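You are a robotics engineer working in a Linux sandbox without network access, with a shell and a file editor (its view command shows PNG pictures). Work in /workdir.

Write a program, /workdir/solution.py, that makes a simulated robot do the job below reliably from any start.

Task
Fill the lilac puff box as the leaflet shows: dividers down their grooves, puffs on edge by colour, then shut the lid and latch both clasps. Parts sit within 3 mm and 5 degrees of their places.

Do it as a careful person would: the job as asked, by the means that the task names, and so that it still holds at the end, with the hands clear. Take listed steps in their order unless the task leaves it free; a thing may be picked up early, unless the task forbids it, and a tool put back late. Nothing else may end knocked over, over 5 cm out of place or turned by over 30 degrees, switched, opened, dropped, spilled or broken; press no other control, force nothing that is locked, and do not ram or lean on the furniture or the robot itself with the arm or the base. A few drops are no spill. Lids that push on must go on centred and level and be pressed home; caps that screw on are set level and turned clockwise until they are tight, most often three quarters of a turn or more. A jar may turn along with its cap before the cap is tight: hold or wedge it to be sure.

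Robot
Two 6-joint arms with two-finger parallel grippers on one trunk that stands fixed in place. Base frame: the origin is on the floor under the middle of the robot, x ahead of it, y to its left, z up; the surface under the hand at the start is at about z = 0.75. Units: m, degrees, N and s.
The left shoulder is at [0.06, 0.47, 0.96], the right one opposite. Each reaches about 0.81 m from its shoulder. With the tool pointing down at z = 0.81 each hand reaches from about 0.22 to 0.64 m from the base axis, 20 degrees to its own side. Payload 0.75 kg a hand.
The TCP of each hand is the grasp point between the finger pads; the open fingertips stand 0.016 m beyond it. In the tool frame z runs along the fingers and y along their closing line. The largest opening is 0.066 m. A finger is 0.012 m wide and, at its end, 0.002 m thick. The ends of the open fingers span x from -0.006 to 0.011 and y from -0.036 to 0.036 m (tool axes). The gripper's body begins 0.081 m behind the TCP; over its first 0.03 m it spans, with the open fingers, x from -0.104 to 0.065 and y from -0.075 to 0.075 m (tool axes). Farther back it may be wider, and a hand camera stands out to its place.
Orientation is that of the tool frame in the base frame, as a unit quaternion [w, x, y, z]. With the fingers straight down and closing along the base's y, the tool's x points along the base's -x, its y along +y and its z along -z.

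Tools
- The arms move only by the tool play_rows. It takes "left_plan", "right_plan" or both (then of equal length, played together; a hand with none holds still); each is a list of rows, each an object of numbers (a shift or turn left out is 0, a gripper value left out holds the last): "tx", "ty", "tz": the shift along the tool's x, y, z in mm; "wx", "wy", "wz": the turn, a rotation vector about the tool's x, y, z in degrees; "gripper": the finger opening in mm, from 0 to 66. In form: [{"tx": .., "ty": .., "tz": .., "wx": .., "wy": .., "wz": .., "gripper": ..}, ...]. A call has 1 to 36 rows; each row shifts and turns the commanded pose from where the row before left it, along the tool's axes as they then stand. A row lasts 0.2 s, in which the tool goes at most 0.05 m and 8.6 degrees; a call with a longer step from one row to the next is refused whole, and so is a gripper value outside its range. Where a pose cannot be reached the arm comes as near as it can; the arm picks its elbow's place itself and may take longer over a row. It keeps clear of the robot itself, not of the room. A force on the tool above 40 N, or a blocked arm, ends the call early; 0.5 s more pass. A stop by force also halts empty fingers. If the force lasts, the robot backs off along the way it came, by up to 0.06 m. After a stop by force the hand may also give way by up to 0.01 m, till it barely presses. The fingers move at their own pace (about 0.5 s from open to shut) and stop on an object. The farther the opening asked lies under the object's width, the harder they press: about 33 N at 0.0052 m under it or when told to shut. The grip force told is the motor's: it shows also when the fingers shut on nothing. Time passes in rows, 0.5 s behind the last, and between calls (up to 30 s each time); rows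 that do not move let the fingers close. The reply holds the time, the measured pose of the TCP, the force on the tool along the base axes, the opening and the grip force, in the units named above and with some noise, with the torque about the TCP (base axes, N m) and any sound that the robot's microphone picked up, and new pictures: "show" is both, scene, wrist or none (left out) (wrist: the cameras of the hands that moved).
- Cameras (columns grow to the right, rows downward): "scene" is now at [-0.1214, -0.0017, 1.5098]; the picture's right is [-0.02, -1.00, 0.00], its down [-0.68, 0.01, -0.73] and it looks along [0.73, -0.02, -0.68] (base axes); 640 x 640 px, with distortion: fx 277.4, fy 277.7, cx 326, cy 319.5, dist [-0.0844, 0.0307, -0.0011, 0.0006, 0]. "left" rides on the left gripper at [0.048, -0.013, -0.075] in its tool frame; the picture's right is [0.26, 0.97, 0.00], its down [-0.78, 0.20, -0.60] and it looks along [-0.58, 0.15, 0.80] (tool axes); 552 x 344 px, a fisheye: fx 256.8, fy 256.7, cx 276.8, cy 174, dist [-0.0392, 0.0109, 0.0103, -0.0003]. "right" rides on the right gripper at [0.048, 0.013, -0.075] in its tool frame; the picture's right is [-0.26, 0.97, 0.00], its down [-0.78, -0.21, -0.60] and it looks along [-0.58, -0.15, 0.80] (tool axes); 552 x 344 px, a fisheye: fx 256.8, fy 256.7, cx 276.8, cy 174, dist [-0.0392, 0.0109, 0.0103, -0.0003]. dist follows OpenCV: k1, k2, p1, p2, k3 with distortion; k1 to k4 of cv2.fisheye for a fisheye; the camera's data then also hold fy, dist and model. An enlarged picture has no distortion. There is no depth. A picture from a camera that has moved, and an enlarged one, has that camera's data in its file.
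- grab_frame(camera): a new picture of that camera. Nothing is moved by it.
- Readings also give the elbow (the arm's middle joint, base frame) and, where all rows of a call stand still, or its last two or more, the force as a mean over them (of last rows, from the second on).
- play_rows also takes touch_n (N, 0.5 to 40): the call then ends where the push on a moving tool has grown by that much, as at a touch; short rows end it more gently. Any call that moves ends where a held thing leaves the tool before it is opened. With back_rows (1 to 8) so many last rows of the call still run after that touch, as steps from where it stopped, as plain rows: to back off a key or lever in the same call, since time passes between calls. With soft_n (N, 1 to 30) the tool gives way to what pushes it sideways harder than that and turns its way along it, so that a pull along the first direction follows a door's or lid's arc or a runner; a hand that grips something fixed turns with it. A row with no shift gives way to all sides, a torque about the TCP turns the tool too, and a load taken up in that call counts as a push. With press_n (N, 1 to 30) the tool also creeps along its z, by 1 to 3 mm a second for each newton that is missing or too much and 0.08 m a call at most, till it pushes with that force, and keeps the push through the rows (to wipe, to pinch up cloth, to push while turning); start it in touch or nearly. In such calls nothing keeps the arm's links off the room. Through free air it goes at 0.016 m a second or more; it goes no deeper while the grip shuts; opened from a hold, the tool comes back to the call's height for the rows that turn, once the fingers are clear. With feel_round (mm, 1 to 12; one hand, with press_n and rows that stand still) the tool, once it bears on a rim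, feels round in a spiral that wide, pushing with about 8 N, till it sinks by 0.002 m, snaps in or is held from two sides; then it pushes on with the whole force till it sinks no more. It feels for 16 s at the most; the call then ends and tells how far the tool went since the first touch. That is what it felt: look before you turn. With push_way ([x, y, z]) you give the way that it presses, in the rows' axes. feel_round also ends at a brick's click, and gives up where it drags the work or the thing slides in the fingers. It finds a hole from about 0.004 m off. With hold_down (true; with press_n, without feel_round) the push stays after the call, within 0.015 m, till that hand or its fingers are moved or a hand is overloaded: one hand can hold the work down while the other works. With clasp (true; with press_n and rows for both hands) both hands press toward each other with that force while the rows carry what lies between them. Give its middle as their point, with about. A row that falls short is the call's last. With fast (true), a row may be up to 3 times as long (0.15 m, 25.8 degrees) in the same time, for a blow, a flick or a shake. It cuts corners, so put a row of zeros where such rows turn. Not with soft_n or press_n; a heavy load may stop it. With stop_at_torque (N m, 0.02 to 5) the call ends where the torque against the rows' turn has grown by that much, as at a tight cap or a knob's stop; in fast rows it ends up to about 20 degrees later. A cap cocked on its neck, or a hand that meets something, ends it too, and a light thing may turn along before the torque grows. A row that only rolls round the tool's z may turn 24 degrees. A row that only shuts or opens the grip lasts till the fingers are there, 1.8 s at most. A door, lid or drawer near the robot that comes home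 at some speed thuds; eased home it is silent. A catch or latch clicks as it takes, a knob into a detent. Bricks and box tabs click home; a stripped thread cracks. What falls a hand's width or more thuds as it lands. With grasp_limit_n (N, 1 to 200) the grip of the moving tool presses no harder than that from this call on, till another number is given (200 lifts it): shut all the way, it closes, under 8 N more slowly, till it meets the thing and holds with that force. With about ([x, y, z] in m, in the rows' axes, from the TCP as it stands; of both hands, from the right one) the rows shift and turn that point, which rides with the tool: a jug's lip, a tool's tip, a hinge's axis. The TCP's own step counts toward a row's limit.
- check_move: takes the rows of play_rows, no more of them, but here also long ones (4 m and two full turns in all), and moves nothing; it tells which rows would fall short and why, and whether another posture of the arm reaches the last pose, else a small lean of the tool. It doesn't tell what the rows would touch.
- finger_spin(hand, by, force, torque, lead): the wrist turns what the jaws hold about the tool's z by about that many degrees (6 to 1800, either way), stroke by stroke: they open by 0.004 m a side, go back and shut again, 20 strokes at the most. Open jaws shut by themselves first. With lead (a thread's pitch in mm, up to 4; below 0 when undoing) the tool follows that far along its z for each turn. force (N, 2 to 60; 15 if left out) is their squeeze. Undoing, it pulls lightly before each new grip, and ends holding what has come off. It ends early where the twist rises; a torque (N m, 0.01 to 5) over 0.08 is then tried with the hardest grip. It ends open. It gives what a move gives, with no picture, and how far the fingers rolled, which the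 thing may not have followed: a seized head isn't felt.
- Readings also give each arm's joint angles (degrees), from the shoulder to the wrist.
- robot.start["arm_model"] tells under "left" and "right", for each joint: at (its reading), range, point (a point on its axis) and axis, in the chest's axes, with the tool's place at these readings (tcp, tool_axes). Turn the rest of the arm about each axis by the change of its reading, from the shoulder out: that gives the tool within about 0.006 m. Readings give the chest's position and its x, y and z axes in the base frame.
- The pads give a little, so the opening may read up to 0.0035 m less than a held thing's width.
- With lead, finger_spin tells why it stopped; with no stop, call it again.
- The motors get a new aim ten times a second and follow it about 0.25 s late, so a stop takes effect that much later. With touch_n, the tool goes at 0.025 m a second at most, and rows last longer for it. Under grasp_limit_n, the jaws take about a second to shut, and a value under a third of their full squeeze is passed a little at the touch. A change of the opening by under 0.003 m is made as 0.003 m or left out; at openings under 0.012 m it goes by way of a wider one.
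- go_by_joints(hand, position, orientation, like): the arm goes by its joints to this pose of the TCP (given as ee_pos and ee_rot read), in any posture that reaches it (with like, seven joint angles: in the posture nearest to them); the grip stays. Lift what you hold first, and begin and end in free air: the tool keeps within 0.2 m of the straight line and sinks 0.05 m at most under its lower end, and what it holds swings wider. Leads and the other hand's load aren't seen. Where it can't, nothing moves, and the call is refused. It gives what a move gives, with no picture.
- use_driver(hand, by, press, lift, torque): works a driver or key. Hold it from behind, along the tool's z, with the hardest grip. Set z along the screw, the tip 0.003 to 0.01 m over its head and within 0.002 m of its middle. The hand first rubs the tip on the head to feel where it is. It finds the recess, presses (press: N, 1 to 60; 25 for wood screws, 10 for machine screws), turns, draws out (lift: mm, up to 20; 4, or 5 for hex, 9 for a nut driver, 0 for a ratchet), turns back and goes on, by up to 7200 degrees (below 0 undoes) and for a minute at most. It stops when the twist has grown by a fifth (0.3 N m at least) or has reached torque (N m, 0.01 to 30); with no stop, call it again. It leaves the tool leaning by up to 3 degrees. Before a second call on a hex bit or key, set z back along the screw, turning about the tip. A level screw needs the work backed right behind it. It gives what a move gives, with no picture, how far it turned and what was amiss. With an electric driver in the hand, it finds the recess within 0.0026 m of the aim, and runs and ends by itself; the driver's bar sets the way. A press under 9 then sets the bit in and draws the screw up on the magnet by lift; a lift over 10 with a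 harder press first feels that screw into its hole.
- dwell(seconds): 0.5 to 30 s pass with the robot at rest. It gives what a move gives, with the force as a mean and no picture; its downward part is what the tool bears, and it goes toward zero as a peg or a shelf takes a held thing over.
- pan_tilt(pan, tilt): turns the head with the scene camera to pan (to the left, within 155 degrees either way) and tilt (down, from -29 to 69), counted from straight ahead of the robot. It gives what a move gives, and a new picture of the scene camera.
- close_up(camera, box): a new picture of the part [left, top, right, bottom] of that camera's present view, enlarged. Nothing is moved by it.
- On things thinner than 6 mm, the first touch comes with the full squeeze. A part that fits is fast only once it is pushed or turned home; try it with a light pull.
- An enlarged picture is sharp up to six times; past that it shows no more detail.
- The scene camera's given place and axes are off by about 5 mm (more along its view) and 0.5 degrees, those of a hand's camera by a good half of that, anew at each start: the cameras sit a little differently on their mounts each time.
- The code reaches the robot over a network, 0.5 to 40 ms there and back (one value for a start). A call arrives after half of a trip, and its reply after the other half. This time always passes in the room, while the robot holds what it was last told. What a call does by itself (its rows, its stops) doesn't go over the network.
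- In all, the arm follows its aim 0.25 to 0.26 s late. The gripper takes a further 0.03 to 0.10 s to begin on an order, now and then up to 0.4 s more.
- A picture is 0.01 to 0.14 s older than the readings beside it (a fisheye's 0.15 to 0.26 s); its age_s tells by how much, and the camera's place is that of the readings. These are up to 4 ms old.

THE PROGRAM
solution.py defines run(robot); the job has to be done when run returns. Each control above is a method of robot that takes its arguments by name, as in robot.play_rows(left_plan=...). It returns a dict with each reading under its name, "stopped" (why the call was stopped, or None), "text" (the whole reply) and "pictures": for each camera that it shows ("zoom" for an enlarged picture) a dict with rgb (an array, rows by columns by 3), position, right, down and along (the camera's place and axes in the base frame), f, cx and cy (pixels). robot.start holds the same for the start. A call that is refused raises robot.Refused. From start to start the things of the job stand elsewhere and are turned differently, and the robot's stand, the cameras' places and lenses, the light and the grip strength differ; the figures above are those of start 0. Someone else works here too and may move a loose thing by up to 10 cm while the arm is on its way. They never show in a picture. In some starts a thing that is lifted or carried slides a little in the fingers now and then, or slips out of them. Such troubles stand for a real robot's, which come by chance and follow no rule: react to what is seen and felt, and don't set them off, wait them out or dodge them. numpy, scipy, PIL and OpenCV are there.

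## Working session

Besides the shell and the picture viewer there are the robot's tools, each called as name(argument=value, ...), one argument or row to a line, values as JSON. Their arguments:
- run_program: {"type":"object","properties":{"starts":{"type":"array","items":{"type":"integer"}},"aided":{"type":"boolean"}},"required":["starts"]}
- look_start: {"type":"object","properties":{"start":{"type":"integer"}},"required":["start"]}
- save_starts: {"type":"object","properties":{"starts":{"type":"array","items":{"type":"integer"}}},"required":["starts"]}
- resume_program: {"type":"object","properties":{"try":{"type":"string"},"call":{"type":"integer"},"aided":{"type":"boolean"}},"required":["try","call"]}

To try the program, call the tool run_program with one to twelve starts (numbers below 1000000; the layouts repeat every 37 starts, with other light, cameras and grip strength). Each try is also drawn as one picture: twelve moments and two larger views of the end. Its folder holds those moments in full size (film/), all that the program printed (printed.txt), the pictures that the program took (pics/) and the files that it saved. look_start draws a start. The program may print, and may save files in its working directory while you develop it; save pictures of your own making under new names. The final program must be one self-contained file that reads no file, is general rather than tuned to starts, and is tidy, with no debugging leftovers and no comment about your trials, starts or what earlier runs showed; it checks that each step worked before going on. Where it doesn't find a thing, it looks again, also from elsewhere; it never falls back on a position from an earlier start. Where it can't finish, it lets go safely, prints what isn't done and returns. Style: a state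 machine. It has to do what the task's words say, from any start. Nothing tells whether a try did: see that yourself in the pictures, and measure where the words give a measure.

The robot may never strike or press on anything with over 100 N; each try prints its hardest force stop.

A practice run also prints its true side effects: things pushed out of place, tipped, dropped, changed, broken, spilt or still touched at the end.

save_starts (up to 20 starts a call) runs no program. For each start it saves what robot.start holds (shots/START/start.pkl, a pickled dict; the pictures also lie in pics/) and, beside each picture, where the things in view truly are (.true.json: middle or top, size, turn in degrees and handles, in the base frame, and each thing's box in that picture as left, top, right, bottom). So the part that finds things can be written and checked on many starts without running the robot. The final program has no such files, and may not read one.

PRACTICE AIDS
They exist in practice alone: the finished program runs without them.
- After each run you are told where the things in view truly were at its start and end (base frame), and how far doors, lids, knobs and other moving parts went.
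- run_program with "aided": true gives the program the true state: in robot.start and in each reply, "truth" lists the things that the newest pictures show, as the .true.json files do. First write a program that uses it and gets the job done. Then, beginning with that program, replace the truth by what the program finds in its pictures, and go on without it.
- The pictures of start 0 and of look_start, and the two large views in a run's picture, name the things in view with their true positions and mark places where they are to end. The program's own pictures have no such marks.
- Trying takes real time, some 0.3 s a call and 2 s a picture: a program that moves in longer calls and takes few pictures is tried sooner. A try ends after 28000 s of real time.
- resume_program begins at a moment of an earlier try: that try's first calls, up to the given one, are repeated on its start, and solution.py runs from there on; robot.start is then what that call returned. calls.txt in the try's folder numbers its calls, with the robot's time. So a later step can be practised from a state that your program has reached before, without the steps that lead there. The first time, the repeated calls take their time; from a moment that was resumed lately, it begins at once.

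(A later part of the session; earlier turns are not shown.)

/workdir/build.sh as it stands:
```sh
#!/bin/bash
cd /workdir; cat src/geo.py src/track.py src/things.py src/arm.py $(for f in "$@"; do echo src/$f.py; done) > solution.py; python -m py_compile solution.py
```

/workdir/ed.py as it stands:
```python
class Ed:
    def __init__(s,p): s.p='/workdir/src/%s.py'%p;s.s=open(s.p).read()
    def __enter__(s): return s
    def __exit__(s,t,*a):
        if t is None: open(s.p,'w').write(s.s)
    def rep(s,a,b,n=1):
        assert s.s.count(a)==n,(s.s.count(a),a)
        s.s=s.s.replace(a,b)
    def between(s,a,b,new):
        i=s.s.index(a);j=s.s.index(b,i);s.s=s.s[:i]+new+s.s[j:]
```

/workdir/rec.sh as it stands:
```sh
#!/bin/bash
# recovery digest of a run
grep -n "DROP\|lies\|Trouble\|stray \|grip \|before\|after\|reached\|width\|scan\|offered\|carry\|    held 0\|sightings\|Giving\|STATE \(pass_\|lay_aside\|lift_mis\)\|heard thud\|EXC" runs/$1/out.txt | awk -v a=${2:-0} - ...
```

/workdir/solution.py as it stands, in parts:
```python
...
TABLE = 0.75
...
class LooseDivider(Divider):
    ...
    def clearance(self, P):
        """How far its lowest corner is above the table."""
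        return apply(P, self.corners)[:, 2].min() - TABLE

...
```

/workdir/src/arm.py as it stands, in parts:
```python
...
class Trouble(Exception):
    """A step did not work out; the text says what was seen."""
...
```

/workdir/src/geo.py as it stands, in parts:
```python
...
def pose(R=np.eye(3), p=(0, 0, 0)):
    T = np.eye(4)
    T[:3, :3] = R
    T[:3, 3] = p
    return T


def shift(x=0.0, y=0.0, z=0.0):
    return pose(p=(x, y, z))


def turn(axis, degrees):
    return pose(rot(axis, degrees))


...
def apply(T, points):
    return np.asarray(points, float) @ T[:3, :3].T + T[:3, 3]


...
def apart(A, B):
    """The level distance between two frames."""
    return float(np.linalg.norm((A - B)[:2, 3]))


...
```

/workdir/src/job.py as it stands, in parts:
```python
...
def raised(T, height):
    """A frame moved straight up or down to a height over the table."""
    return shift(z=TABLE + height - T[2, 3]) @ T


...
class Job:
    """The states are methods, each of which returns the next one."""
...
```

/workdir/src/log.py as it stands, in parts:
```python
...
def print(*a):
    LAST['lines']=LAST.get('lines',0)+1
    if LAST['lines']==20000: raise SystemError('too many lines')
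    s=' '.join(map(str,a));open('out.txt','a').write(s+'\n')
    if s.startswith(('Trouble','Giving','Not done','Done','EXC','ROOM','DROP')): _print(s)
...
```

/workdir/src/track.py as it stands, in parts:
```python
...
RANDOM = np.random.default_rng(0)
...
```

run_program(
  starts=[1,5,12,16,17,20],
  aided=true,
)

```text
start 1: the program ran to its end; ended at 368 s after 243 calls; force stops 0; side effects: none; picture: runs/051_start1/film.png
truly, at the start (base frame, m): lilac puff box middle [0.455, 0.049, 0.779], turned -87.0 degrees; divider middle [0.386, 0.462, 0.785], turned -63.0 degrees; divider middle [0.403, 0.428, 0.785], turned -63.0 degrees; divider middle [0.42, 0.394, 0.785], turned -63.0 degrees; divider middle [0.437, 0.361, 0.785], turned -63.0 degrees; divider middle [0.455, 0.327, 0.785], turned -63.0 degrees; brown cushion puff middle [0.408, -0.179, 0.785], turned 5.0 degrees; brown cushion puff middle [0.501, -0.327, 0.785], turned 5.0 degrees; purple cushion puff middle [0.337, -0.289, 0.785], turned 5.0 degrees; purple cushion puff middle [0.492, -0.224, 0.785], turned 5.0 degrees; pink cushion puff middle [0.421, -0.334, 0.785], turned 5.0 degrees; pink cushion puff middle [0.328, -0.186, 0.785], turned 5.0 degrees; yellow cushion puff middle [0.412, -0.231, 0.785], turned 5.0 degrees; yellow cushion puff middle [0.496, -0.276, 0.785], turned 5.0 degrees; green cushion puff middle [0.333, -0.237, 0.785], turned 5.0 degrees; green cushion puff middle [0.417, -0.282, 0.785], turned 5.0 degrees
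truly, at the end (base frame, m): lilac puff box middle [0.434, 0.058, 0.779], turned -88.0 degrees; divider middle [0.434, 0.145, 0.781], turned -88.0 degrees; divider middle [0.435, 0.102, 0.781], turned -88.0 degrees; divider middle [0.438, 0.014, 0.781], turned -88.0 degrees; divider middle [0.439, -0.029, 0.781], turned -88.0 degrees; divider middle [0.436, 0.058, 0.781], turned 92.0 degrees; brown cushion puff middle [0.408, -0.179, 0.785], turned 5.0 degrees; brown cushion puff middle [0.501, -0.327, 0.785], turned 5.0 degrees; purple cushion puff middle [0.337, -0.289, 0.785], turned 5.0 degrees; purple cushion puff middle [0.492, -0.224, 0.785], turned 5.0 degrees; pink cushion puff middle [0.421, -0.334, 0.785], turned 5.0 degrees; pink cushion puff middle [0.328, -0.186, 0.785], turned 5.0 degrees; yellow cushion puff middle [0.412, -0.231, 0.785], turned 5.0 degrees; yellow cushion puff middle [0.496, -0.276, 0.785], turned 5.0 degrees; green cushion puff middle [0.333, -0.237, 0.785], turned 5.0 degrees; green cushion puff middle [0.417, -0.282, 0.785], turned 5.0 degrees
DROP divider in seat_divider left at [ 38.  209.2 121. ] [ 0.6 -1.8 18.1]
Trouble: the divider has left the fingers
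DROP divider in seat_divider left at [-0.1  1.7 92.8] [ 0.2 -6.7 -0.1]
Trouble: the divider has left the fingers
Done dividers {0, 1, 2, 3, 4}
Done score: n 15 worst P1 490.9 P3 415.8 P5 405.5 yaw 3

start 5: the program ran to its end; ended at 466 s after 250 calls; force stops 0; side effects: none; picture: runs/051_start5/film.png
truly, at the start (base frame, m): lilac puff box middle [0.463, 0.121, 0.779], turned -76.0 degrees; divider middle [0.437, 0.494, 0.785], turned -71.0 degrees; divider middle [0.45, 0.458, 0.785], turned -71.0 degrees; divider middle [0.462, 0.423, 0.785], turned -71.0 degrees; divider middle [0.475, 0.387, 0.785], turned -71.0 degrees; divider middle [0.488, 0.351, 0.785], turned -71.0 degrees; brown cushion puff middle [0.385, -0.106, 0.785], turned 13.0 degrees; brown cushion puff middle [0.498, -0.24, 0.785], turned 13.0 degrees; purple cushion puff middle [0.331, -0.225, 0.785], turned 13.0 degrees; purple cushion puff middle [0.475, -0.138, 0.785], turned 13.0 degrees; pink cushion puff middle [0.42, -0.258, 0.785], turned 13.0 degrees; pink cushion puff middle [0.307, -0.124, 0.785], turned 13.0 degrees; yellow cushion puff middle [0.397, -0.157, 0.785], turned 13.0 degrees; yellow cushion puff middle [0.486, -0.189, 0.785], turned 13.0 degrees; green cushion puff middle [0.319, -0.175, 0.785], turned 13.0 degrees; green cushion puff middle [0.409, -0.207, 0.785], turned 13.0 degrees
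truly, at the end (base frame, m): lilac puff box middle [0.447, 0.118, 0.779], turned -76.0 degrees; divider middle [0.437, 0.494, 0.785], turned -71.0 degrees; divider middle [0.45, 0.459, 0.785], turned -71.0 degrees; divider middle [0.462, 0.423, 0.785], turned -71.0 degrees; divider middle [0.451, 0.136, 0.755], turned 13.0 degrees; divider middle [0.471, 0.034, 0.781], turned -76.0 degrees; brown cushion puff middle [0.385, -0.106, 0.785], turned 13.0 degrees; brown cushion puff middle [0.498, -0.24, 0.785], turned 13.0 degrees; purple cushion puff middle [0.331, -0.225, 0.785], turned 13.0 degrees; purple cushion puff middle [0.475, -0.138, 0.785], turned 13.0 degrees; pink cushion puff middle [0.42, -0.258, 0.785], turned 13.0 degrees; pink cushion puff middle [0.307, -0.124, 0.785], turned 13.0 degrees; yellow cushion puff middle [0.397, -0.157, 0.785], turned 13.0 degrees; yellow cushion puff middle [0.486, -0.189, 0.785], turned 13.0 degrees; green cushion puff middle [0.319, -0.175, 0.785], turned 13.0 degrees; green cushion puff middle [0.409, -0.207, 0.785], turned 13.0 degrees
DROP divider in seat_divider left at [ -2.  -44.7 109.7] [ 0.3 -7.  -0.2]
Trouble: the divider has left the fingers
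DROP divider in seat_divider left at [  9.9 -47.2 109.5] [-0.4 -7.2 -0.1]
Trouble: the divider has left the fingers
Trouble: the fingers have no room round the divider
Trouble: the fingers have no room round the divider
Trouble: the fingers have no room round the divider
Trouble: the fingers have no room round the divider
Trouble: the fingers have no room round the divider
Trouble: the fingers have no room round the divider
Trouble: the fingers have no room round the divider
Trouble: the fingers have no room round the divider
Trouble: the fingers have no room round the divider
Trouble: the fingers have no room round the divider
Trouble: the fingers have no room round the divider
Giving up: fetching back a divider has failed 12 times
Not done: 4 dividers to set in, 12 puffs to set in place, 1 lid to shut, 2 clasps to latch
Done score: n 15 worst P1 462.6 P3 412.4 P5 390.2 yaw 5

start 12: the program ran to its end; ended at 344 s after 219 calls; force stops 0; side effects: none; picture: runs/051_start12/film.png
truly, at the start (base frame, m): lilac puff box middle [0.406, 0.113, 0.779], turned -91.0 degrees; divider middle [0.328, 0.476, 0.785], turned -56.0 degrees; divider middle [0.349, 0.445, 0.785], turned -56.0 degrees; divider middle [0.37, 0.413, 0.785], turned -56.0 degrees; divider middle [0.391, 0.381, 0.785], turned -56.0 degrees; divider middle [0.412, 0.35, 0.785], turned -56.0 degrees; brown cushion puff middle [0.427, -0.08, 0.785], turned -1.0 degrees; brown cushion puff middle [0.504, -0.238, 0.785], turned -1.0 degrees; purple cushion puff middle [0.345, -0.182, 0.785], turned -1.0 degrees; purple cushion puff middle [0.506, -0.134, 0.785], turned -1.0 degrees; pink cushion puff middle [0.424, -0.236, 0.785], turned -1.0 degrees; pink cushion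 puff middle [0.347, -0.078, 0.785], turned -1.0 degrees; yellow cushion puff middle [0.426, -0.132, 0.785], turned -1.0 degrees; yellow cushion puff middle [0.505, -0.186, 0.785], turned -1.0 degrees; green cushion puff middle [0.346, -0.13, 0.785], turned -1.0 degrees; green cushion puff middle [0.425, -0.184, 0.785], turned -1.0 degrees
truly, at the end (base frame, m): lilac puff box middle [0.404, 0.09, 0.779], turned -93.0 degrees; divider middle [0.411, 0.177, 0.781], turned -93.0 degrees; divider middle [0.408, 0.133, 0.781], turned -93.0 degrees; divider middle [0.407, 0.089, 0.781], turned -93.0 degrees; divider middle [0.405, 0.046, 0.781], turned -93.0 degrees; divider middle [0.403, 0.002, 0.781], turned -93.0 degrees; brown cushion puff middle [0.427, -0.08, 0.785], turned -1.0 degrees; brown cushion puff middle [0.504, -0.238, 0.785], turned -1.0 degrees; purple cushion puff middle [0.345, -0.182, 0.785], turned -1.0 degrees; purple cushion puff middle [0.506, -0.134, 0.785], turned -1.0 degrees; pink cushion puff middle [0.424, -0.236, 0.785], turned -1.0 degrees; pink cushion puff middle [0.347, -0.078, 0.785], turned -1.0 degrees; yellow cushion puff middle [0.426, -0.132, 0.785], turned -1.0 degrees; yellow cushion puff middle [0.505, -0.186, 0.785], turned -1.0 degrees; green cushion puff middle [0.346, -0.13, 0.785], turned -1.0 degrees; green cushion puff middle [0.425, -0.184, 0.785], turned -1.0 degrees
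DROP divider in seat_divider left at [ -8.9 237.6  96.4] [-0.3 -0.2 34.5]
Trouble: the divider has left the fingers
DROP divider in seat_divider left at [ 30.7  57.7 121.5] [ 1.2 -4.1 13.7]
Trouble: the divider has left the fingers
Trouble: the fingers have no room round the divider
Done dividers {0, 1, 2, 3, 4}
Done score: n 15 worst P1 438.8 P5 339.3 P3 335.0 yaw 1

start 16: the program ran to its end; ended at 424 s after 217 calls; force stops 0; side effects: none; picture: runs/051_start16/film.png
truly, at the start (base frame, m): lilac puff box middle [0.409, 0.064, 0.779], turned -99.0 degrees; divider middle [0.398, 0.468, 0.785], turned -77.0 degrees; divider middle [0.407, 0.431, 0.785], turned -77.0 degrees; divider middle [0.416, 0.394, 0.785], turned -77.0 degrees; divider middle [0.424, 0.357, 0.785], turned -77.0 degrees; divider middle [0.433, 0.32, 0.785], turned -77.0 degrees; brown cushion puff middle [0.41, -0.191, 0.785], turned -3.0 degrees; brown cushion puff middle [0.482, -0.351, 0.785], turned -3.0 degrees; purple cushion puff middle [0.325, -0.291, 0.785], turned -3.0 degrees; purple cushion puff middle [0.488, -0.248, 0.785], turned -3.0 degrees; pink cushion puff middle [0.402, -0.347, 0.785], turned -3.0 degrees; pink cushion puff middle [0.331, -0.187, 0.785], turned -3.0 degrees; yellow cushion puff middle [0.408, -0.243, 0.785], turned -3.0 degrees; yellow cushion puff middle [0.485, -0.3, 0.785], turned -3.0 degrees; green cushion puff middle [0.328, -0.239, 0.785], turned -3.0 degrees; green cushion puff middle [0.405, -0.295, 0.785], turned -3.0 degrees
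truly, at the end (base frame, m): lilac puff box middle [0.383, 0.058, 0.779], turned -97.0 degrees; divider middle [0.398, 0.468, 0.785], turned -77.0 degrees; divider middle [0.407, 0.431, 0.785], turned -77.0 degrees; divider middle [0.416, 0.394, 0.785], turned -77.0 degrees; divider middle [0.424, 0.357, 0.785], turned -77.0 degrees; divider middle [0.375, -0.021, 0.755], turned -8.0 degrees; brown cushion puff middle [0.41, -0.191, 0.785], turned -3.0 degrees; brown cushion puff middle [0.482, -0.351, 0.785], turned -3.0 degrees; purple cushion puff middle [0.325, -0.291, 0.785], turned -3.0 degrees; purple cushion puff middle [0.488, -0.248, 0.785], turned -3.0 degrees; pink cushion puff middle [0.402, -0.347, 0.785], turned -3.0 degrees; pink cushion puff middle [0.331, -0.187, 0.785], turned -3.0 degrees; yellow cushion puff middle [0.408, -0.243, 0.785], turned -3.0 degrees; yellow cushion puff middle [0.485, -0.3, 0.785], turned -3.0 degrees; green cushion puff middle [0.328, -0.239, 0.785], turned -3.0 degrees; green cushion puff middle [0.405, -0.295, 0.785], turned -3.0 degrees
DROP divider in seat_divider left at [ 30.4  15.9 119.4] [ 0.7 -4.8  6. ]
Trouble: the divider has left the fingers
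Trouble: the fingers have no room round the divider
Trouble: the right arm was stopped: stopped in row 2 (left hand): the held thing left the tool; the commanded pose is now the measured one
Trouble: the divider has left the fingers
DROP divider in seat_divider right at [  1.5 -89.1 102.5] [-0.3 -6.8 -0.3]
Trouble: the divider has left the fingers
Trouble: the fingers have no room round the divider
Trouble: the fingers have no room round the divider
Trouble: the fingers have no room round the divider
Trouble: the fingers have no room round the divider
Trouble: the fingers have no room round the divider
Giving up: fetching back a divider has failed 12 times
Not done: 5 dividers to set in, 12 puffs to set in place, 1 lid to shut, 2 clasps to latch
Done score: n 15 worst P1 516.2 P5 418.1 P3 411.0 yaw 20

start 17: the program ran to its end; ended at 225 s after 125 calls; force stops 0; side effects: none; picture: runs/051_start17/film.png
truly, at the start (base frame, m): lilac puff box middle [0.432, 0.078, 0.779], turned -89.0 degrees; divider middle [0.503, 0.449, 0.785], turned -82.0 degrees; divider middle [0.508, 0.411, 0.785], turned -82.0 degrees; divider middle [0.514, 0.374, 0.785], turned -82.0 degrees; divider middle [0.519, 0.336, 0.785], turned -82.0 degrees; divider middle [0.524, 0.298, 0.785], turned -82.0 degrees; brown cushion puff middle [0.509, -0.133, 0.785], turned 6.0 degrees; brown cushion puff middle [0.604, -0.28, 0.785], turned 6.0 degrees; purple cushion puff middle [0.44, -0.245, 0.785], turned 6.0 degrees; purple cushion puff middle [0.594, -0.177, 0.785], turned 6.0 degrees; pink cushion puff middle [0.524, -0.288, 0.785], turned 6.0 degrees; pink cushion puff middle [0.429, -0.141, 0.785], turned 6.0 degrees; yellow cushion puff middle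 [0.514, -0.185, 0.785], turned 6.0 degrees; yellow cushion puff middle [0.599, -0.228, 0.785], turned 6.0 degrees; green cushion puff middle [0.434, -0.193, 0.785], turned 6.0 degrees; green cushion puff middle [0.519, -0.237, 0.785], turned 6.0 degrees
truly, at the end (base frame, m): lilac puff box middle [0.393, 0.091, 0.779], turned -91.0 degrees; divider middle [0.503, 0.449, 0.785], turned -82.0 degrees; divider middle [0.508, 0.411, 0.785], turned -82.0 degrees; divider middle [0.514, 0.374, 0.785], turned -82.0 degrees; divider middle [0.519, 0.336, 0.785], turned -82.0 degrees; divider middle [0.547, 0.243, 0.755], turned -82.0 degrees; brown cushion puff middle [0.509, -0.133, 0.785], turned 6.0 degrees; brown cushion puff middle [0.604, -0.28, 0.785], turned 6.0 degrees; purple cushion puff middle [0.44, -0.245, 0.785], turned 6.0 degrees; purple cushion puff middle [0.594, -0.177, 0.785], turned 6.0 degrees; pink cushion puff middle [0.524, -0.288, 0.785], turned 6.0 degrees; pink cushion puff middle [0.429, -0.141, 0.785], turned 6.0 degrees; yellow cushion puff middle [0.514, -0.185, 0.785], turned 6.0 degrees; yellow cushion puff middle [0.599, -0.228, 0.785], turned 6.0 degrees; green cushion puff middle [0.434, -0.193, 0.785], turned 6.0 degrees; green cushion puff middle [0.519, -0.237, 0.785], turned 6.0 degrees
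DROP divider in seat_divider left at [ 77.3  36.2 116.7] [ 0.9 -3.   1.7]
Trouble: the divider has left the fingers
Trouble: the fingers have no room round the divider
Giving up: fetching back a divider has failed 12 times
Not done: 5 dividers to set in, 12 puffs to set in place, 1 lid to shut, 2 clasps to latch
Done score: n 15 worst P1 515.6 P5 412.7 P3 395.6 yaw 9

start 20: the program ran to its end; ended at 244 s after 165 calls; force stops 0; side effects: none; picture: runs/051_start20/film.png
truly, at the start (base frame, m): lilac puff box middle [0.405, 0.067, 0.779], turned -90.0 degrees; divider middle [0.464, 0.465, 0.785], turned -89.0 degrees; divider middle [0.464, 0.427, 0.785], turned -89.0 degrees; divider middle [0.464, 0.389, 0.785], turned -89.0 degrees; divider middle [0.465, 0.351, 0.785], turned -89.0 degrees; divider middle [0.465, 0.313, 0.785], turned -89.0 degrees; brown cushion puff middle [0.41, -0.149, 0.785], turned 10.0 degrees; brown cushion puff middle [0.516, -0.289, 0.785], turned 10.0 degrees; purple cushion puff middle [0.349, -0.265, 0.785], turned 10.0 degrees; purple cushion puff middle [0.498, -0.186, 0.785], turned 10.0 degrees; pink cushion puff middle [0.437, -0.302, 0.785], turned 10.0 degrees; pink cushion puff middle [0.332, -0.162, 0.785], turned 10.0 degrees; yellow cushion puff middle [0.419, -0.2, 0.785], turned 10.0 degrees; yellow cushion puff middle [0.507, -0.237, 0.785], turned 10.0 degrees; green cushion puff middle [0.34, -0.213, 0.785], turned 10.0 degrees; green cushion puff middle [0.428, -0.251, 0.785], turned 10.0 degrees
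truly, at the end (base frame, m): lilac puff box middle [0.394, 0.072, 0.779], turned -89.0 degrees; divider middle [0.395, 0.16, 0.781], turned -89.0 degrees; divider middle [0.396, 0.116, 0.781], turned -89.0 degrees; divider middle [0.396, 0.072, 0.781], turned -89.0 degrees; divider middle [0.397, 0.028, 0.781], turned -89.0 degrees; divider middle [0.398, -0.015, 0.781], turned -89.0 degrees; brown cushion puff middle [0.41, -0.149, 0.785], turned 10.0 degrees; brown cushion puff middle [0.516, -0.289, 0.785], turned 10.0 degrees; purple cushion puff middle [0.349, -0.265, 0.785], turned 10.0 degrees; purple cushion puff middle [0.498, -0.186, 0.785], turned 10.0 degrees; pink cushion puff middle [0.437, -0.302, 0.785], turned 10.0 degrees; pink cushion puff middle [0.332, -0.162, 0.785], turned 10.0 degrees; yellow cushion puff middle [0.419, -0.2, 0.785], turned 10.0 degrees; yellow cushion puff middle [0.507, -0.237, 0.785], turned 10.0 degrees; green cushion puff middle [0.34, -0.213, 0.785], turned 10.0 degrees; green cushion puff middle [0.428, -0.251, 0.785], turned 10.0 degrees
DROP divider in seat_divider left at [ 54.2 246.4 107.2] [ 0.2 -0.   0.5]
Trouble: the divider has left the fingers
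Done dividers {0, 1, 2, 3, 4}
Done score: n 15 worst P1 478.0 P3 397.0 P5 389.5 yaw 9
```

```bash
cd /workdir && for s in 17 16; do echo "== $s"; ./rec.sh 051_start$s 0 99999 170 | grep -v "before" | head -32; done
```

```text
== 17
12:DROP divider in seat_divider left at [ 77.3  36.2 116.7] [ 0.9 -3.   1.7]
13:    lies divider [((85, 375, 35), -85, 0), ((88, 336, 35), -85, 0), ((92, 299, 35), -85, 0), ((96, 261, 35), -85, 0), ((120, 167, 5), -85, 81)]
14:Trouble: the divider has left the fingers
19:  4 5    sightings [0.72, 0.65, 0.65, 0.64, 0.61, 0.6]
23:  6 7    sightings [0.64, 0.59, 0.51]
27:  8 9    sightings [0.58, 0.58, 0.44]
31:  10 11    sightings [0.69, 0.66, 0.63, 0.63, 0.62, 0.6]
35:  12 13    sightings [0.84, 0.64, 0.6, 0.6, 0.58, 0.57]
39:  14 15    sightings [0.61, 0.61, 0.59, 0.47, 0.44]
43:  16 17    sightings [0.73, 0.63, 0.63, 0.62, 0.61, 0.6]
47:  18 19    sightings [0.97, 0.97]
48:    stray [116.9 162.8   3.4] [-80.5  -4.2   5.6] [-0.02  0.16 -0.99]
51:Trouble: the fingers have no room round the divider
60:  20 21    sightings [0.8, 0.72, 0.65, 0.63, 0.63, 0.6]
64:  22 23    sightings [0.99, 0.93, 0.72, 0.69, 0.69, 0.67]
65:    stray [259.4 240.9  85.7] [-62.7   6.1  65.5] [-0.77 -0.01 -0.64]
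68:    grip 2.9 16.5 [253.6 246.2  92.7] [-51.3  -8.5  74.9] entry [0. 0. 0.]
71:    stray 0.06 [-0.  -0.2  0.1] [ 8.5  0.1 -3.3]
72:    reached [0.4 1.2 1.4] [-0.1  0.2 -0. ]
73:    width 0.0
74:    after divider [((78, 379, 35), -84, 0), ((82, 341, 35), -84, 0), ((86, 303, 35), -84, 0), ((90, 265, 35), -84, 0), ((116, 172, 5), -84, 81)]
78:  25 26    sightings [0.79, 0.78, 0.67, 0.59]
79:    stray [133.8  77.6  63.7] [-64.2 -64.4  66. ] [-0.09  0.07 -0.99]
82:    grip 11.9 65.8 [135.6 105.2  64.6] [-5.5 14.7 86.5] entry [0. 0. 0.]
85:    stray 0.21 [ 3.4  1.5 -0.5] [-0.9  1.7 -6.9]
86:    reached [-1.   0.2  1. ] [-0.  -0.  -0.2]
87:    width 0.0027
88:    after divider [((80, 377, 35), -84, 0), ((83, 338, 35), -84, 0), ((88, 301, 35), -84, 0), ((92, 263, 35), -84, 0), ((117, 169, 5), -84, 81)]
92:  28 29    sightings [0.58, 0.56, 0.45, 0.39, 0.36, 0.35]
94:Giving up: fetching back a divider has failed 12 times
== 16
12:DROP divider in seat_divider left at [ 30.4  15.9 119.4] [ 0.7 -4.8  6. ]
13:    lies divider [((-69, 388, 35), -69, 0), ((-55, 353, 35), -69, 0), ((-41, 317, 35), -69, 0), ((-28, 282, 35), -69, 0), ((65, 183, 1), 34, 90)]
14:Trouble: the divider has left the fingers
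19:  4 5    sightings [0.58, 0.57, 0.56, 0.53, 0.53]
23:  6 7    sightings [0.72, 0.66, 0.65, 0.62, 0.6, 0.58]
27:  8 9    sightings [0.99, 0.96, 0.66, 0.63, 0.63, 0.62]
28:    stray [ 60.7 195.   -2.2] [-89.7 -22.1  21.6] [ 0.01 -0.03 -1.  ]
31:Trouble: the fingers have no room round the divider
40:  10 11    sightings [1.0, 1.0, 0.97, 0.66, 0.61, 0.59]
41:    stray [ 61.3 195.6  -2.2] [-89.2 -22.4  21.4] [ 0.02 -0.02 -1.  ]
44:    grip 46.3 65.5 [ 86.1 208.6  -3.1] [-1.2 -0.3 27.8] entry [0. 0. 0.]
47:    stray 0.99 [-2.6 -0.5  1.8] [1.5 0.5 0.8]
48:    grip 38.1 65.7 [ 83.1 208.8  -3. ] [ 0.3  0.1 27.3] entry [0. 0. 0.]
51:    stray 0.99 [ 0.2  0.1 -0.2] [ 0.   0.1 -0.2]
52:    reached [ 0.8 -1.7 -1.4] [ 0.1 -0.   0.4]
53:    width 0.0534
54:    after divider [((-66, 390, 35), -69, 0), ((-52, 354, 35), -69, 0), ((-38, 319, 35), -69, 0), ((-25, 283, 35), -69, 0), ((61, 184, 124), 170, 91)]
55:    carry left [28.4 -0.1 -0.2] [89.8 -0.1 -0.6] {0: 0.08424430658881632, 1: 0.11556438110968525, 2: 0.14818290457700134, 3: 0.18193486712617857, 4: 0.2166776561094399
56:STATE pass_divider call 68 t 129 goal 0
58:    offered [-3.   7.8  5.5] [-8.1  0.9 -1.7]
60:Trouble: the right arm was stopped: stopped in row 2 (left hand): the held thing left the tool; the commanded pose is now the measured one
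62:Trouble: the divider has left the fingers
64:  heard thud
72:  15 16    sightings [1.0, 1.0, 1.0, 1.0, 0.69, 0.68]
73:    stray [ 0.3  9.3 29.8] [-86.1 -47.8  -4.4] [ 0.53  0.12 -0.84]
76:    grip 7.9 66.0 [21.1 21.7 43.6] [  40.9   -2.1 -147.1] entry [0. 0. 0.]
79:    stray 0.99 [ 0.  -0.  -0.7] [-0.1  0.2  0.3]
80:    reached [-0.3  1.1  0.8] [-0.1  0.1  0.2]
81:    width 0.0521
82:    after divider [((-69, 389, 35), -69, 0), ((-54, 353, 35), -69, 0), ((-40, 318, 35), -69, 0), ((-27, 282, 35), -69, 0), ((-25, -6, 120), -165, 83)]
83:    carry left [26.6 11.4 -0. ] [  -2.7  126.1 -126.1] {0: 0.07577887547401663, 1: 0.10645390196943394, 2: 0.1384998612495355, 3: 0.1717432953508814, 4: 0.206033816197
84:STATE pass_divider call 108 t 216 goal 0
```

```bash
cd /workdir && python - <<'EOF'
from ed import Ed
with Ed('things') as e:
    e.rep("yield (quality + other) / 2, P","yield (quality + other) / 2, self.on_table(P)")
    e.rep('''        return apply(P, self.corners)[:, 2].min() - TABLE
''','''        return apply(P, self.corners)[:, 2].min() - TABLE

    def on_table(self, P):
        """A pose raised out of the table, where it was seen too low."""
        return shift(z=max(self.half[1] - self.clearance(P), 0)) @ P
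''')
with Ed('job') as e:
    e.rep('''            if quality > 0.65:
                stray.place = P
''','''            if quality < 0.45:
                stray.place = stray.searched[0]
                raise Trouble('the divider does not show from nearer')
            stray.place = loose.on_table(P)
''')
    e.rep('''        spread = 0.06 * (len(stray.searched) % 3 > 0)
        centre, views = raised(shift(*RANDOM.normal(size=2) * spread) @ stray.place, 0.02), []
''','''        spread = 0.07 * (len(stray.searched) % 4 > 0)
        centre, views = raised(shift(*RANDOM.normal(size=2) * spread) @ stray.place, 0.02), []
        stray.searched.append(stray.place)
''')
    e.rep('''        if not found:
            stray.searched.append(centre)
            return self.choose
''','''        if not found:
            return self.choose
''')
    e.rep('''        stray.searched.append(P)
        for seat''','''        for seat''')
    e.rep("- 0.1 * sum(apart(P, Q) < 0.015 for Q in stray.searched), P)","- 0.1 * sum(apart(P, Q) < 0.015 for Q in stray.searched[1:]), P)")
EOF
grep -n "def find_divider" -A32 src/job.py; mkdir -p old/src_051 && cp src/*.py old/src_051/
```

```text
753:    def find_divider(self):
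754-        """Looks down from two sides on where a divider was last known, and after a miss round about there."""
755-        stray, box, rack = self.strays[0], self.box, self.rack
756-        self.spend('fetching back a divider', 12)
757-        spread = 0.07 * (len(stray.searched) % 4 > 0)
758-        centre, views = raised(shift(*RANDOM.normal(size=2) * spread) @ stray.place, 0.02), []
759-        stray.searched.append(stray.place)
760-        self.seek_with(centre)
761-        for y in (-0.055, 0.055):
762-            self.peer(shift(y=y) @ centre, 0.26)
763-            views.append(self.view_of(centre, 0.9))
764-        seats = [(self.groove(k), box.dividers, k) for k in range(len(GROOVES))]
765-        seats += [(rack.pose @ shift(*slot), rack.full, k) for k, slot in enumerate(rack.slots)]
766-        free = [seat for seat, filled, k in seats if k not in filled and apart(seat, centre) < 0.15]
767-        found = [(quality - 0.8 * apart(P, stray.place) - 0.1 * sum(apart(P, Q) < 0.015 for Q in stray.searched[1:]), P)
768-                 for quality, P in LooseDivider().sightings(views, free)
769-                 if quality > 0.75 and all(k not in filled or np.linalg.norm((P - seat)[:3, 3]) > 0.014 for seat, filled, k in seats)]
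770-        if not found:
771-            return self.choose
772-        P = stray.place = max(found, key=lambda sighting: sighting[0])[1]
773-        log('    stray', fmt(inv(box.pose) @ P), box.pose[:3, :3].T @ P[:3, 1])
774-        for seat, filled, k in seats:
775-            off = np.abs(inv(seat) @ P)
776-            if np.all(off[:3, 3] < (0.012, 0.004, 0.004)) and np.diag(off).min() > np.cos(np.radians(4)):
777-                filled.add(k)
778-                self.strays.pop(0)
779-                return self.choose
780-        return self.pick_divider
781-
782-    def scan_table(self):
783-        """Seeks a stray's colour with the head camera, first where there was none at the start."""
784-        stray, before = self.strays[0], self.first_scene
785-        view = self.head_picture(self.spend('seeking a ' + stray.part.name, 7) - 1)
```

```bash
cd /workdir && cat > src/p13.py <<'EOF'

# dev: the belief of a thing jumps while the arm is on its way, as if it had been moved
_ap=Job.approach
def _jump(j,thing):
    if 'rng2' not in LAST: LAST['rng2']=np.random.default_rng(int(abs(j.robot.start['right_ee_pos'][0])*1e4)+7);LAST['jumps']=Counter()
    rng=LAST['rng2'];key=(thing.name,LAST['state'])
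    if thing.seen and LAST['jumps'][key]<1 and rng.random()<JUMP_P.get(LAST['state'],0):
        LAST['jumps'][key]+=1;a=rng.uniform(0,2*np.pi);d=rng.uniform(0.03,0.1);t=rng.uniform(-12,12)
        thing.pose=shift(d*np.cos(a),d*np.sin(a))@thing.pose@turn('z',t);print('DROP jump',key,'%.0f %.0f mm %.0f deg'%(1000*d*np.cos(a),1000*d*np.sin(a),t))
def _approach(j,thing,goal): _jump(j,thing);return _ap(j,thing,goal)
Job.approach=_approach
_la=Job.latch
def _latch(j): LAST['state']='latch';_jump(j,j.box);return _la(j)
Job.latch=_latch
JUMP_P=dict(fetch_divider=0.25,seat_divider=0.2,fetch_puff=0.1,seat_puff=0.1,shut_lid=0.5,latch=0.25)
EOF
./build.sh job log p13
```

```text
(no output)
```

run_program(
  starts=[0,7,13,19,21,24],
  aided=true,
)

```text
start 0: the program ran to its end; ended at 1154 s after 775 calls; force stops 0; side effects: none; picture: runs/052_start0/film.png
truly, at the start (base frame, m): lilac puff box middle [0.388, 0.049, 0.779], turned -95.0 degrees; divider middle [0.305, 0.407, 0.785], turned -95.0 degrees; divider middle [0.302, 0.369, 0.785], turned -95.0 degrees; divider middle [0.299, 0.331, 0.785], turned -95.0 degrees; divider middle [0.295, 0.293, 0.785], turned -95.0 degrees; divider middle [0.292, 0.255, 0.785], turned -95.0 degrees; brown cushion puff middle [0.38, -0.189, 0.785], turned 18.0 degrees; brown cushion puff middle [0.504, -0.313, 0.785], turned 18.0 degrees; purple cushion puff middle [0.336, -0.312, 0.785], turned 18.0 degrees; purple cushion puff middle [0.473, -0.214, 0.785], turned 18.0 degrees; pink cushion puff middle [0.428, -0.338, 0.785], turned 18.0 degrees; pink cushion puff middle [0.304, -0.213, 0.785], turned 18.0 degrees; yellow cushion puff middle [0.396, -0.238, 0.785], turned 18.0 degrees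; yellow cushion puff middle [0.488, -0.264, 0.785], turned 18.0 degrees; green cushion puff middle [0.32, -0.263, 0.785], turned 18.0 degrees; green cushion puff middle [0.412, -0.288, 0.785], turned 18.0 degrees
truly, at the end (base frame, m): lilac puff box middle [0.382, 0.055, 0.779], turned -96.0 degrees; divider middle [0.394, 0.141, 0.781], turned -96.0 degrees; divider middle [0.39, 0.099, 0.781], turned -96.0 degrees; divider middle [0.385, 0.055, 0.781], turned -96.0 degrees; divider middle [0.38, 0.011, 0.781], turned -96.0 degrees; divider middle [0.376, -0.032, 0.781], turned -96.0 degrees; brown cushion puff middle [0.395, 0.155, 0.781], turned -6.0 degrees; brown cushion puff middle [0.396, 0.171, 0.781], turned -6.0 degrees; purple cushion puff middle [0.394, 0.107, 0.78], turned -6.0 degrees; purple cushion puff middle [0.393, 0.129, 0.78], turned 175.0 degrees; pink cushion puff middle [0.307, 0.382, 0.782], turned 2.0 degrees; pink cushion puff middle [0.386, 0.07, 0.781], turned 175.0 degrees; yellow cushion puff middle [0.396, -0.238, 0.785], turned 18.0 degrees; yellow cushion puff middle [0.488, -0.264, 0.785], turned 18.0 degrees; green cushion puff middle [0.32, -0.263, 0.785], turned 18.0 degrees; green cushion puff middle [0.412, -0.288, 0.785], turned 18.0 degrees
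DROP jump ('rack', 'fetch_divider') -27 96 mm -6 deg
Trouble: the rack does not show from above
DROP jump ('box', 'seat_divider') 39 47 mm -4 deg
DROP jump ('box', 'seat_puff') 31 51 mm 7 deg
Trouble: the offered puff does not show
Trouble: the pink puff leaves the fingers no room
Trouble: the purple puff leaves the fingers no room
Trouble: the purple puff leaves the fingers no room
Trouble: the left arm cannot reach [1.58 0.4  0.9 ]
Trouble: the left arm cannot reach [1.58 0.4  0.95]
Trouble: the left arm cannot reach [1.58 0.4  0.95]
Trouble: the left arm cannot reach [1.58 0.4  0.95]
Trouble: the left arm cannot reach [1.58 0.4  0.95]
Trouble: the left arm cannot reach [1.58 0.4  0.95]
Trouble: the left arm cannot reach [1.58 0.4  0.95]
Trouble: the left arm cannot reach [1.58 0.4  0.95]
Trouble: the left arm cannot reach [1.58 0.4  0.95]
Trouble: the left arm cannot reach [1.58 0.4  0.95]
Trouble: the left arm cannot reach [1.58 0.4  0.95]
Trouble: the left arm cannot reach [1.58 0.4  0.95]
Trouble: the left arm cannot reach [1.58 0.4  0.95]
Giving up: fetching back a purple puff has failed 14 times
Not done: 12 puffs to set in place, 1 lid to shut, 2 clasps to latch
Done score: n 15 worst P7 307.4 P4 307.3 P9 270.8 yaw 24

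start 7: the program ran to its end; ended at 2285 s after 1547 calls; force stops 0; side effects: none; picture: runs/052_start7/film.png
truly, at the start (base frame, m): lilac puff box middle [0.402, -0.051, 0.779], turned -104.0 degrees; divider middle [0.481, 0.359, 0.785], turned -96.0 degrees; divider middle [0.478, 0.321, 0.785], turned -96.0 degrees; divider middle [0.474, 0.283, 0.785], turned -96.0 degrees; divider middle [0.47, 0.245, 0.785], turned -96.0 degrees; divider middle [0.466, 0.208, 0.785], turned -96.0 degrees; brown cushion puff middle [0.415, -0.255, 0.785], turned -3.0 degrees; brown cushion puff middle [0.487, -0.415, 0.785], turned -3.0 degrees; purple cushion puff middle [0.33, -0.355, 0.785], turned -3.0 degrees; purple cushion puff middle [0.492, -0.311, 0.785], turned -3.0 degrees; pink cushion puff middle [0.407, -0.411, 0.785], turned -3.0 degrees; pink cushion puff middle [0.335, -0.251, 0.785], turned -3.0 degrees; yellow cushion puff middle [0.412, -0.307, 0.785], turned -3.0 degrees; yellow cushion puff middle [0.49, -0.363, 0.785], turned -3.0 degrees; green cushion puff middle [0.332, -0.303, 0.785], turned -3.0 degrees; green cushion puff middle [0.41, -0.359, 0.785], turned -3.0 degrees
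truly, at the end (base frame, m): lilac puff box middle [0.404, -0.067, 0.779], turned -108.0 degrees; divider middle [0.432, 0.016, 0.781], turned -108.0 degrees; divider middle [0.419, -0.026, 0.781], turned -107.0 degrees; divider middle [0.406, -0.068, 0.781], turned -108.0 degrees; divider middle [0.393, -0.11, 0.781], turned -108.0 degrees; divider middle [0.379, -0.151, 0.781], turned -108.0 degrees; brown cushion puff middle [0.435, 0.029, 0.781], turned -17.0 degrees; brown cushion puff middle [0.44, 0.045, 0.781], turned -18.0 degrees; purple cushion puff middle [0.429, 0.003, 0.781], turned 163.0 degrees; purple cushion puff middle [0.422, -0.014, 0.781], turned -16.0 degrees; pink cushion puff middle [0.41, -0.055, 0.781], turned -17.0 degrees; pink cushion puff middle [0.415, -0.037, 0.781], turned -18.0 degrees; yellow cushion puff middle [0.398, -0.096, 0.781], turned -18.0 degrees; yellow cushion puff middle [0.4, -0.08, 0.781], turned 163.0 degrees; green cushion puff middle [0.389, -0.12, 0.781], turned -17.0 degrees; green cushion puff middle [0.383, -0.138, 0.781], turned -18.0 degrees
DROP jump ('rack', 'fetch_divider') -19 89 mm -8 deg
DROP jump ('box', 'fetch_divider') 31 -34 mm -9 deg
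DROP jump ('box', 'seat_divider') -32 -8 mm 11 deg
DROP jump ('tray', 'fetch_puff') -53 75 mm 6 deg
Trouble: the brown puff does not show in its slot
Trouble: the purple puff does not show in its slot
Trouble: the yellow puff leaves the fingers no room
Trouble: the purple puff leaves the fingers no room
Trouble: the fingers shut on no purple puff in the hand-over
Trouble: the yellow puff leaves the fingers no room
Trouble: the purple puff leaves the fingers no room
Trouble: the fingers shut on no purple puff in the hand-over
Trouble: the fingers shut on no purple puff in the hand-over
Trouble: the purple puff leaves the fingers no room
DROP jump ('box', 'seat_puff') 19 -52 mm 3 deg
Trouble: the left arm cannot reach [ 0.42 -0.04  0.89]
DROP jump ('box', 'shut_lid') -3 34 mm -5 deg
Done: the box is filled, shut and latched.
Done score: n 15 worst P8 2.3 P6 2.0 P0 1.8 yaw 2

start 13: the program ran to its end; ended at 1156 s after 727 calls; force stops 0; side effects: none; picture: runs/052_start13/film.png
truly, at the start (base frame, m): lilac puff box middle [0.269, 0.054, 0.779], turned -80.0 degrees; divider middle [0.378, 0.47, 0.785], turned -91.0 degrees; divider middle [0.377, 0.432, 0.785], turned -91.0 degrees; divider middle [0.376, 0.394, 0.785], turned -91.0 degrees; divider middle [0.376, 0.356, 0.785], turned -91.0 degrees; divider middle [0.375, 0.318, 0.785], turned -91.0 degrees; brown cushion puff middle [0.368, -0.144, 0.785], turned -4.0 degrees; brown cushion puff middle [0.437, -0.306, 0.785], turned -4.0 degrees; purple cushion puff middle [0.281, -0.243, 0.785], turned -4.0 degrees; purple cushion puff middle [0.444, -0.202, 0.785], turned -4.0 degrees; pink cushion puff middle [0.357, -0.3, 0.785], turned -4.0 degrees; pink cushion puff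 middle [0.288, -0.139, 0.785], turned -4.0 degrees; yellow cushion puff middle [0.364, -0.196, 0.785], turned -4.0 degrees; yellow cushion puff middle [0.44, -0.254, 0.785], turned -4.0 degrees; green cushion puff middle [0.284, -0.191, 0.785], turned -4.0 degrees; green cushion puff middle [0.36, -0.248, 0.785], turned -4.0 degrees
truly, at the end (base frame, m): lilac puff box middle [0.303, 0.057, 0.779], turned -79.0 degrees; divider middle [0.289, 0.143, 0.781], turned -79.0 degrees; divider middle [0.298, 0.1, 0.781], turned -79.0 degrees; divider middle [0.305, 0.057, 0.781], turned -79.0 degrees; divider middle [0.315, 0.014, 0.781], turned -79.0 degrees; divider middle [0.322, -0.029, 0.781], turned -79.0 degrees; brown cushion puff middle [0.285, 0.157, 0.781], turned 11.0 degrees; brown cushion puff middle [0.282, 0.174, 0.781], turned 11.0 degrees; purple cushion puff middle [0.294, 0.114, 0.781], turned 11.0 degrees; purple cushion puff middle [0.292, 0.132, 0.781], turned 12.0 degrees; pink cushion puff middle [0.304, 0.07, 0.781], turned 11.0 degrees; pink cushion puff middle [0.3, 0.088, 0.781], turned 12.0 degrees; yellow cushion puff middle [0.309, 0.045, 0.781], turned 11.0 degrees; yellow cushion puff middle [0.313, 0.027, 0.78], turned 12.0 degrees; green cushion puff middle [0.373, 0.47, 0.801], turned 179.0 degrees; green cushion puff middle [0.321, -0.013, 0.781], turned 36.0 degrees
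DROP jump ('rack', 'fetch_divider') -87 -45 mm -8 deg
ROOM [33.1 -8.5  0. ] [ 0.   0.  -0.6] 23.90808098831337 9.710935087872754
DROP jump ('tray', 'fetch_puff') -0 61 mm 5 deg
DROP jump ('box', 'seat_puff') -28 18 mm 1 deg
Trouble: the green puff has left the fingers
Trouble: the green puff leaves the fingers no room
Trouble: the yellow puff leaves the fingers no room
Giving up: seeking a yellow puff has failed 7 times
Not done: 9 puffs to set in place, 1 lid to shut, 2 clasps to latch
Done score: n 15 worst P8 472.8 P9 3.6 P7 2.1 yaw 25

start 19: the program ran to its end; ended at 1185 s after 819 calls; force stops 0; side effects: none; picture: runs/052_start19/film.png
truly, at the start (base frame, m): lilac puff box middle [0.369, 0.115, 0.779], turned -96.0 degrees; divider middle [0.436, 0.503, 0.785], turned -82.0 degrees; divider middle [0.442, 0.465, 0.785], turned -82.0 degrees; divider middle [0.447, 0.427, 0.785], turned -82.0 degrees; divider middle [0.453, 0.39, 0.785], turned -82.0 degrees; divider middle [0.458, 0.352, 0.785], turned -82.0 degrees; brown cushion puff middle [0.426, -0.136, 0.785], turned -15.0 degrees; brown cushion puff middle [0.461, -0.308, 0.785], turned -15.0 degrees; purple cushion puff middle [0.321, -0.215, 0.785], turned -15.0 degrees; purple cushion puff middle [0.489, -0.208, 0.785], turned -15.0 degrees; pink cushion puff middle [0.384, -0.287, 0.785], turned -15.0 degrees; pink cushion puff middle [0.349, -0.115, 0.785], turned -15.0 degrees; yellow cushion puff middle [0.412, -0.186, 0.785], turned -15.0 degrees; yellow cushion puff middle [0.475, -0.258, 0.785], turned -15.0 degrees; green cushion puff middle [0.335, -0.165, 0.785], turned -15.0 degrees; green cushion puff middle [0.398, -0.236, 0.785], turned -15.0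 degrees
truly, at the end (base frame, m): lilac puff box middle [0.372, 0.103, 0.779], turned -100.0 degrees; divider middle [0.389, 0.188, 0.781], turned -100.0 degrees; divider middle [0.381, 0.145, 0.781], turned -100.0 degrees; divider middle [0.374, 0.102, 0.781], turned -100.0 degrees; divider middle [0.367, 0.059, 0.781], turned -100.0 degrees; divider middle [0.359, 0.016, 0.781], turned -100.0 degrees; brown cushion puff middle [0.391, 0.202, 0.781], turned -10.0 degrees; brown cushion puff middle [0.395, 0.218, 0.781], turned -10.0 degrees; purple cushion puff middle [0.384, 0.159, 0.781], turned -10.0 degrees; purple cushion puff middle [0.387, 0.176, 0.781], turned -10.0 degrees; pink cushion puff middle [0.38, 0.133, 0.781], turned -10.0 degrees; pink cushion puff middle [0.376, 0.115, 0.781], turned -10.0 degrees; yellow cushion puff middle [0.369, 0.071, 0.781], turned -10.0 degrees; yellow cushion puff middle [0.372, 0.088, 0.781], turned -10.0 degrees; green cushion puff middle [0.365, 0.046, 0.781], turned -9.0 degrees; green cushion puff middle [0.362, 0.029, 0.781], turned -9.0 degrees
DROP jump ('rack', 'fetch_divider') -4 66 mm -10 deg
DROP jump ('box', 'seat_divider') 4 66 mm -9 deg
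Trouble: the brown puff has left the fingers
DROP jump ('box', 'seat_puff') 13 42 mm -9 deg
DROP jump ('box', 'shut_lid') 25 16 mm 2 deg
DROP jump ('box', 'latch') 67 -50 mm 5 deg
Done: the box is filled, shut and latched.
Done score: n 15 worst P0 1.6 P6 1.3 D0 1.0 yaw 1

start 21: the program ran to its end; ended at 1143 s after 804 calls; force stops 0; side effects: none; picture: runs/052_start21/film.png
truly, at the start (base frame, m): lilac puff box middle [0.389, 0.175, 0.779], turned -94.0 degrees; divider middle [0.43, 0.539, 0.785], turned -85.0 degrees; divider middle [0.434, 0.501, 0.785], turned -85.0 degrees; divider middle [0.437, 0.463, 0.785], turned -85.0 degrees; divider middle [0.44, 0.425, 0.785], turned -85.0 degrees; divider middle [0.443, 0.387, 0.785], turned -85.0 degrees; brown cushion puff middle [0.344, -0.087, 0.785], turned 25.0 degrees; brown cushion puff middle [0.482, -0.196, 0.785], turned 25.0 degrees; purple cushion puff middle [0.315, -0.215, 0.785], turned 25.0 degrees; purple cushion puff middle [0.438, -0.101, 0.785], turned 25.0 degrees; pink cushion puff middle [0.409, -0.229, 0.785], turned 25.0 degrees; pink cushion puff middle [0.271, -0.121, 0.785], turned 25.0 degrees; yellow cushion puff middle [0.366, -0.135, 0.785], turned 25.0 degrees; yellow cushion puff middle [0.46, -0.149, 0.785], turned 25.0 degrees; green cushion puff middle [0.293, -0.168, 0.785], turned 25.0 degrees; green cushion puff middle [0.387, -0.182, 0.785], turned 25.0 degrees
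truly, at the end (base frame, m): lilac puff box middle [0.401, 0.158, 0.779], turned -98.0 degrees; divider middle [0.416, 0.245, 0.781], turned -98.0 degrees; divider middle [0.41, 0.202, 0.781], turned -98.0 degrees; divider middle [0.403, 0.158, 0.781], turned -98.0 degrees; divider middle [0.398, 0.114, 0.781], turned -98.0 degrees; divider middle [0.391, 0.071, 0.781], turned -98.0 degrees; brown cushion puff middle [0.416, 0.26, 0.781], turned -8.0 degrees; brown cushion puff middle [0.42, 0.277, 0.781], turned -8.0 degrees; purple cushion puff middle [0.411, 0.216, 0.781], turned -8.0 degrees; purple cushion puff middle [0.415, 0.233, 0.781], turned -8.0 degrees; pink cushion puff middle [0.409, 0.189, 0.781], turned -8.0 degrees; pink cushion puff middle [0.406, 0.17, 0.781], turned -9.0 degrees; yellow cushion puff middle [0.4, 0.126, 0.781], turned -9.0 degrees; yellow cushion puff middle [0.401, 0.144, 0.781], turned -8.0 degrees; green cushion puff middle [0.392, 0.082, 0.781], turned -9.0 degrees; green cushion puff middle [0.395, 0.099, 0.781], turned -9.0 degrees
DROP jump ('box', 'seat_divider') -63 61 mm -5 deg
DROP jump ('rack', 'fetch_divider') 46 -7 mm 4 deg
DROP jump ('tray', 'fetch_puff') -5 63 mm 12 deg
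DROP jump ('box', 'shut_lid') -26 57 mm 10 deg
Done: the box is filled, shut and latched.
Done score: n 15 worst P1 2.5 P8 2.2 P9 2.0 yaw 1

start 24: the program ran to its end; ended at 1113 s after 793 calls; force stops 1, the hardest at 40 N; side effects: none; picture: runs/052_start24/film.png
truly, at the start (base frame, m): lilac puff box middle [0.373, 0.09, 0.779], turned -79.0 degrees; divider middle [0.384, 0.438, 0.785], turned -90.0 degrees; divider middle [0.384, 0.4, 0.785], turned -90.0 degrees; divider middle [0.384, 0.362, 0.785], turned -90.0 degrees; divider middle [0.385, 0.324, 0.785], turned -90.0 degrees; divider middle [0.385, 0.286, 0.785], turned -90.0 degrees; brown cushion puff middle [0.419, -0.157, 0.785], turned -15.0 degrees; brown cushion puff middle [0.457, -0.329, 0.785], turned -15.0 degrees; purple cushion puff middle [0.315, -0.237, 0.785], turned -15.0 degrees; purple cushion puff middle [0.483, -0.228, 0.785], turned -15.0 degrees; pink cushion puff middle [0.379, -0.308, 0.785], turned -15.0 degrees; pink cushion puff middle [0.342, -0.137, 0.785], turned -15.0 degrees; yellow cushion puff middle [0.406, -0.208, 0.785], turned -15.0 degrees; yellow cushion puff middle [0.47, -0.279, 0.785], turned -15.0 degrees; green cushion puff middle [0.329, -0.187, 0.785], turned -15.0 degrees; green cushion puff middle [0.393, -0.258, 0.785], turned -15.0 degrees
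truly, at the end (base frame, m): lilac puff box middle [0.386, 0.074, 0.779], turned -84.0 degrees; divider middle [0.38, 0.161, 0.781], turned -84.0 degrees; divider middle [0.384, 0.118, 0.781], turned -84.0 degrees; divider middle [0.389, 0.075, 0.781], turned -84.0 degrees; divider middle [0.393, 0.031, 0.781], turned -84.0 degrees; divider middle [0.398, -0.012, 0.781], turned -84.0 degrees; brown cushion puff middle [0.377, 0.175, 0.781], turned 5.0 degrees; brown cushion puff middle [0.375, 0.192, 0.781], turned 5.0 degrees; purple cushion puff middle [0.381, 0.132, 0.781], turned 5.0 degrees; purple cushion puff middle [0.38, 0.148, 0.781], turned 5.0 degrees; pink cushion puff middle [0.385, 0.105, 0.781], turned 6.0 degrees; pink cushion puff middle [0.388, 0.086, 0.781], turned 5.0 degrees; yellow cushion puff middle [0.391, 0.043, 0.781], turned 5.0 degrees; yellow cushion puff middle [0.39, 0.061, 0.781], turned 6.0 degrees; green cushion puff middle [0.394, 0.016, 0.781], turned 6.0 degrees; green cushion puff middle [0.395, 0.0, 0.781], turned 6.0 degrees
DROP jump ('box', 'seat_divider') -86 -28 mm 2 deg
Trouble: the box does not show from above
DROP jump ('box', 'seat_puff') -62 -57 mm 7 deg
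DROP jump ('tray', 'fetch_puff') 76 -9 mm 11 deg
Trouble: the tray does not show from above
DROP jump ('box', 'shut_lid') 17 93 mm 11 deg
Trouble: the box is not where it was
DROP jump ('box', 'latch') 58 29 mm 5 deg
Trouble: no clasp shows at the front of the box
Done: the box is filled, shut and latched.
Done score: n 15 worst P5 1.8 P3 1.6 P8 1.5 yaw 1
```

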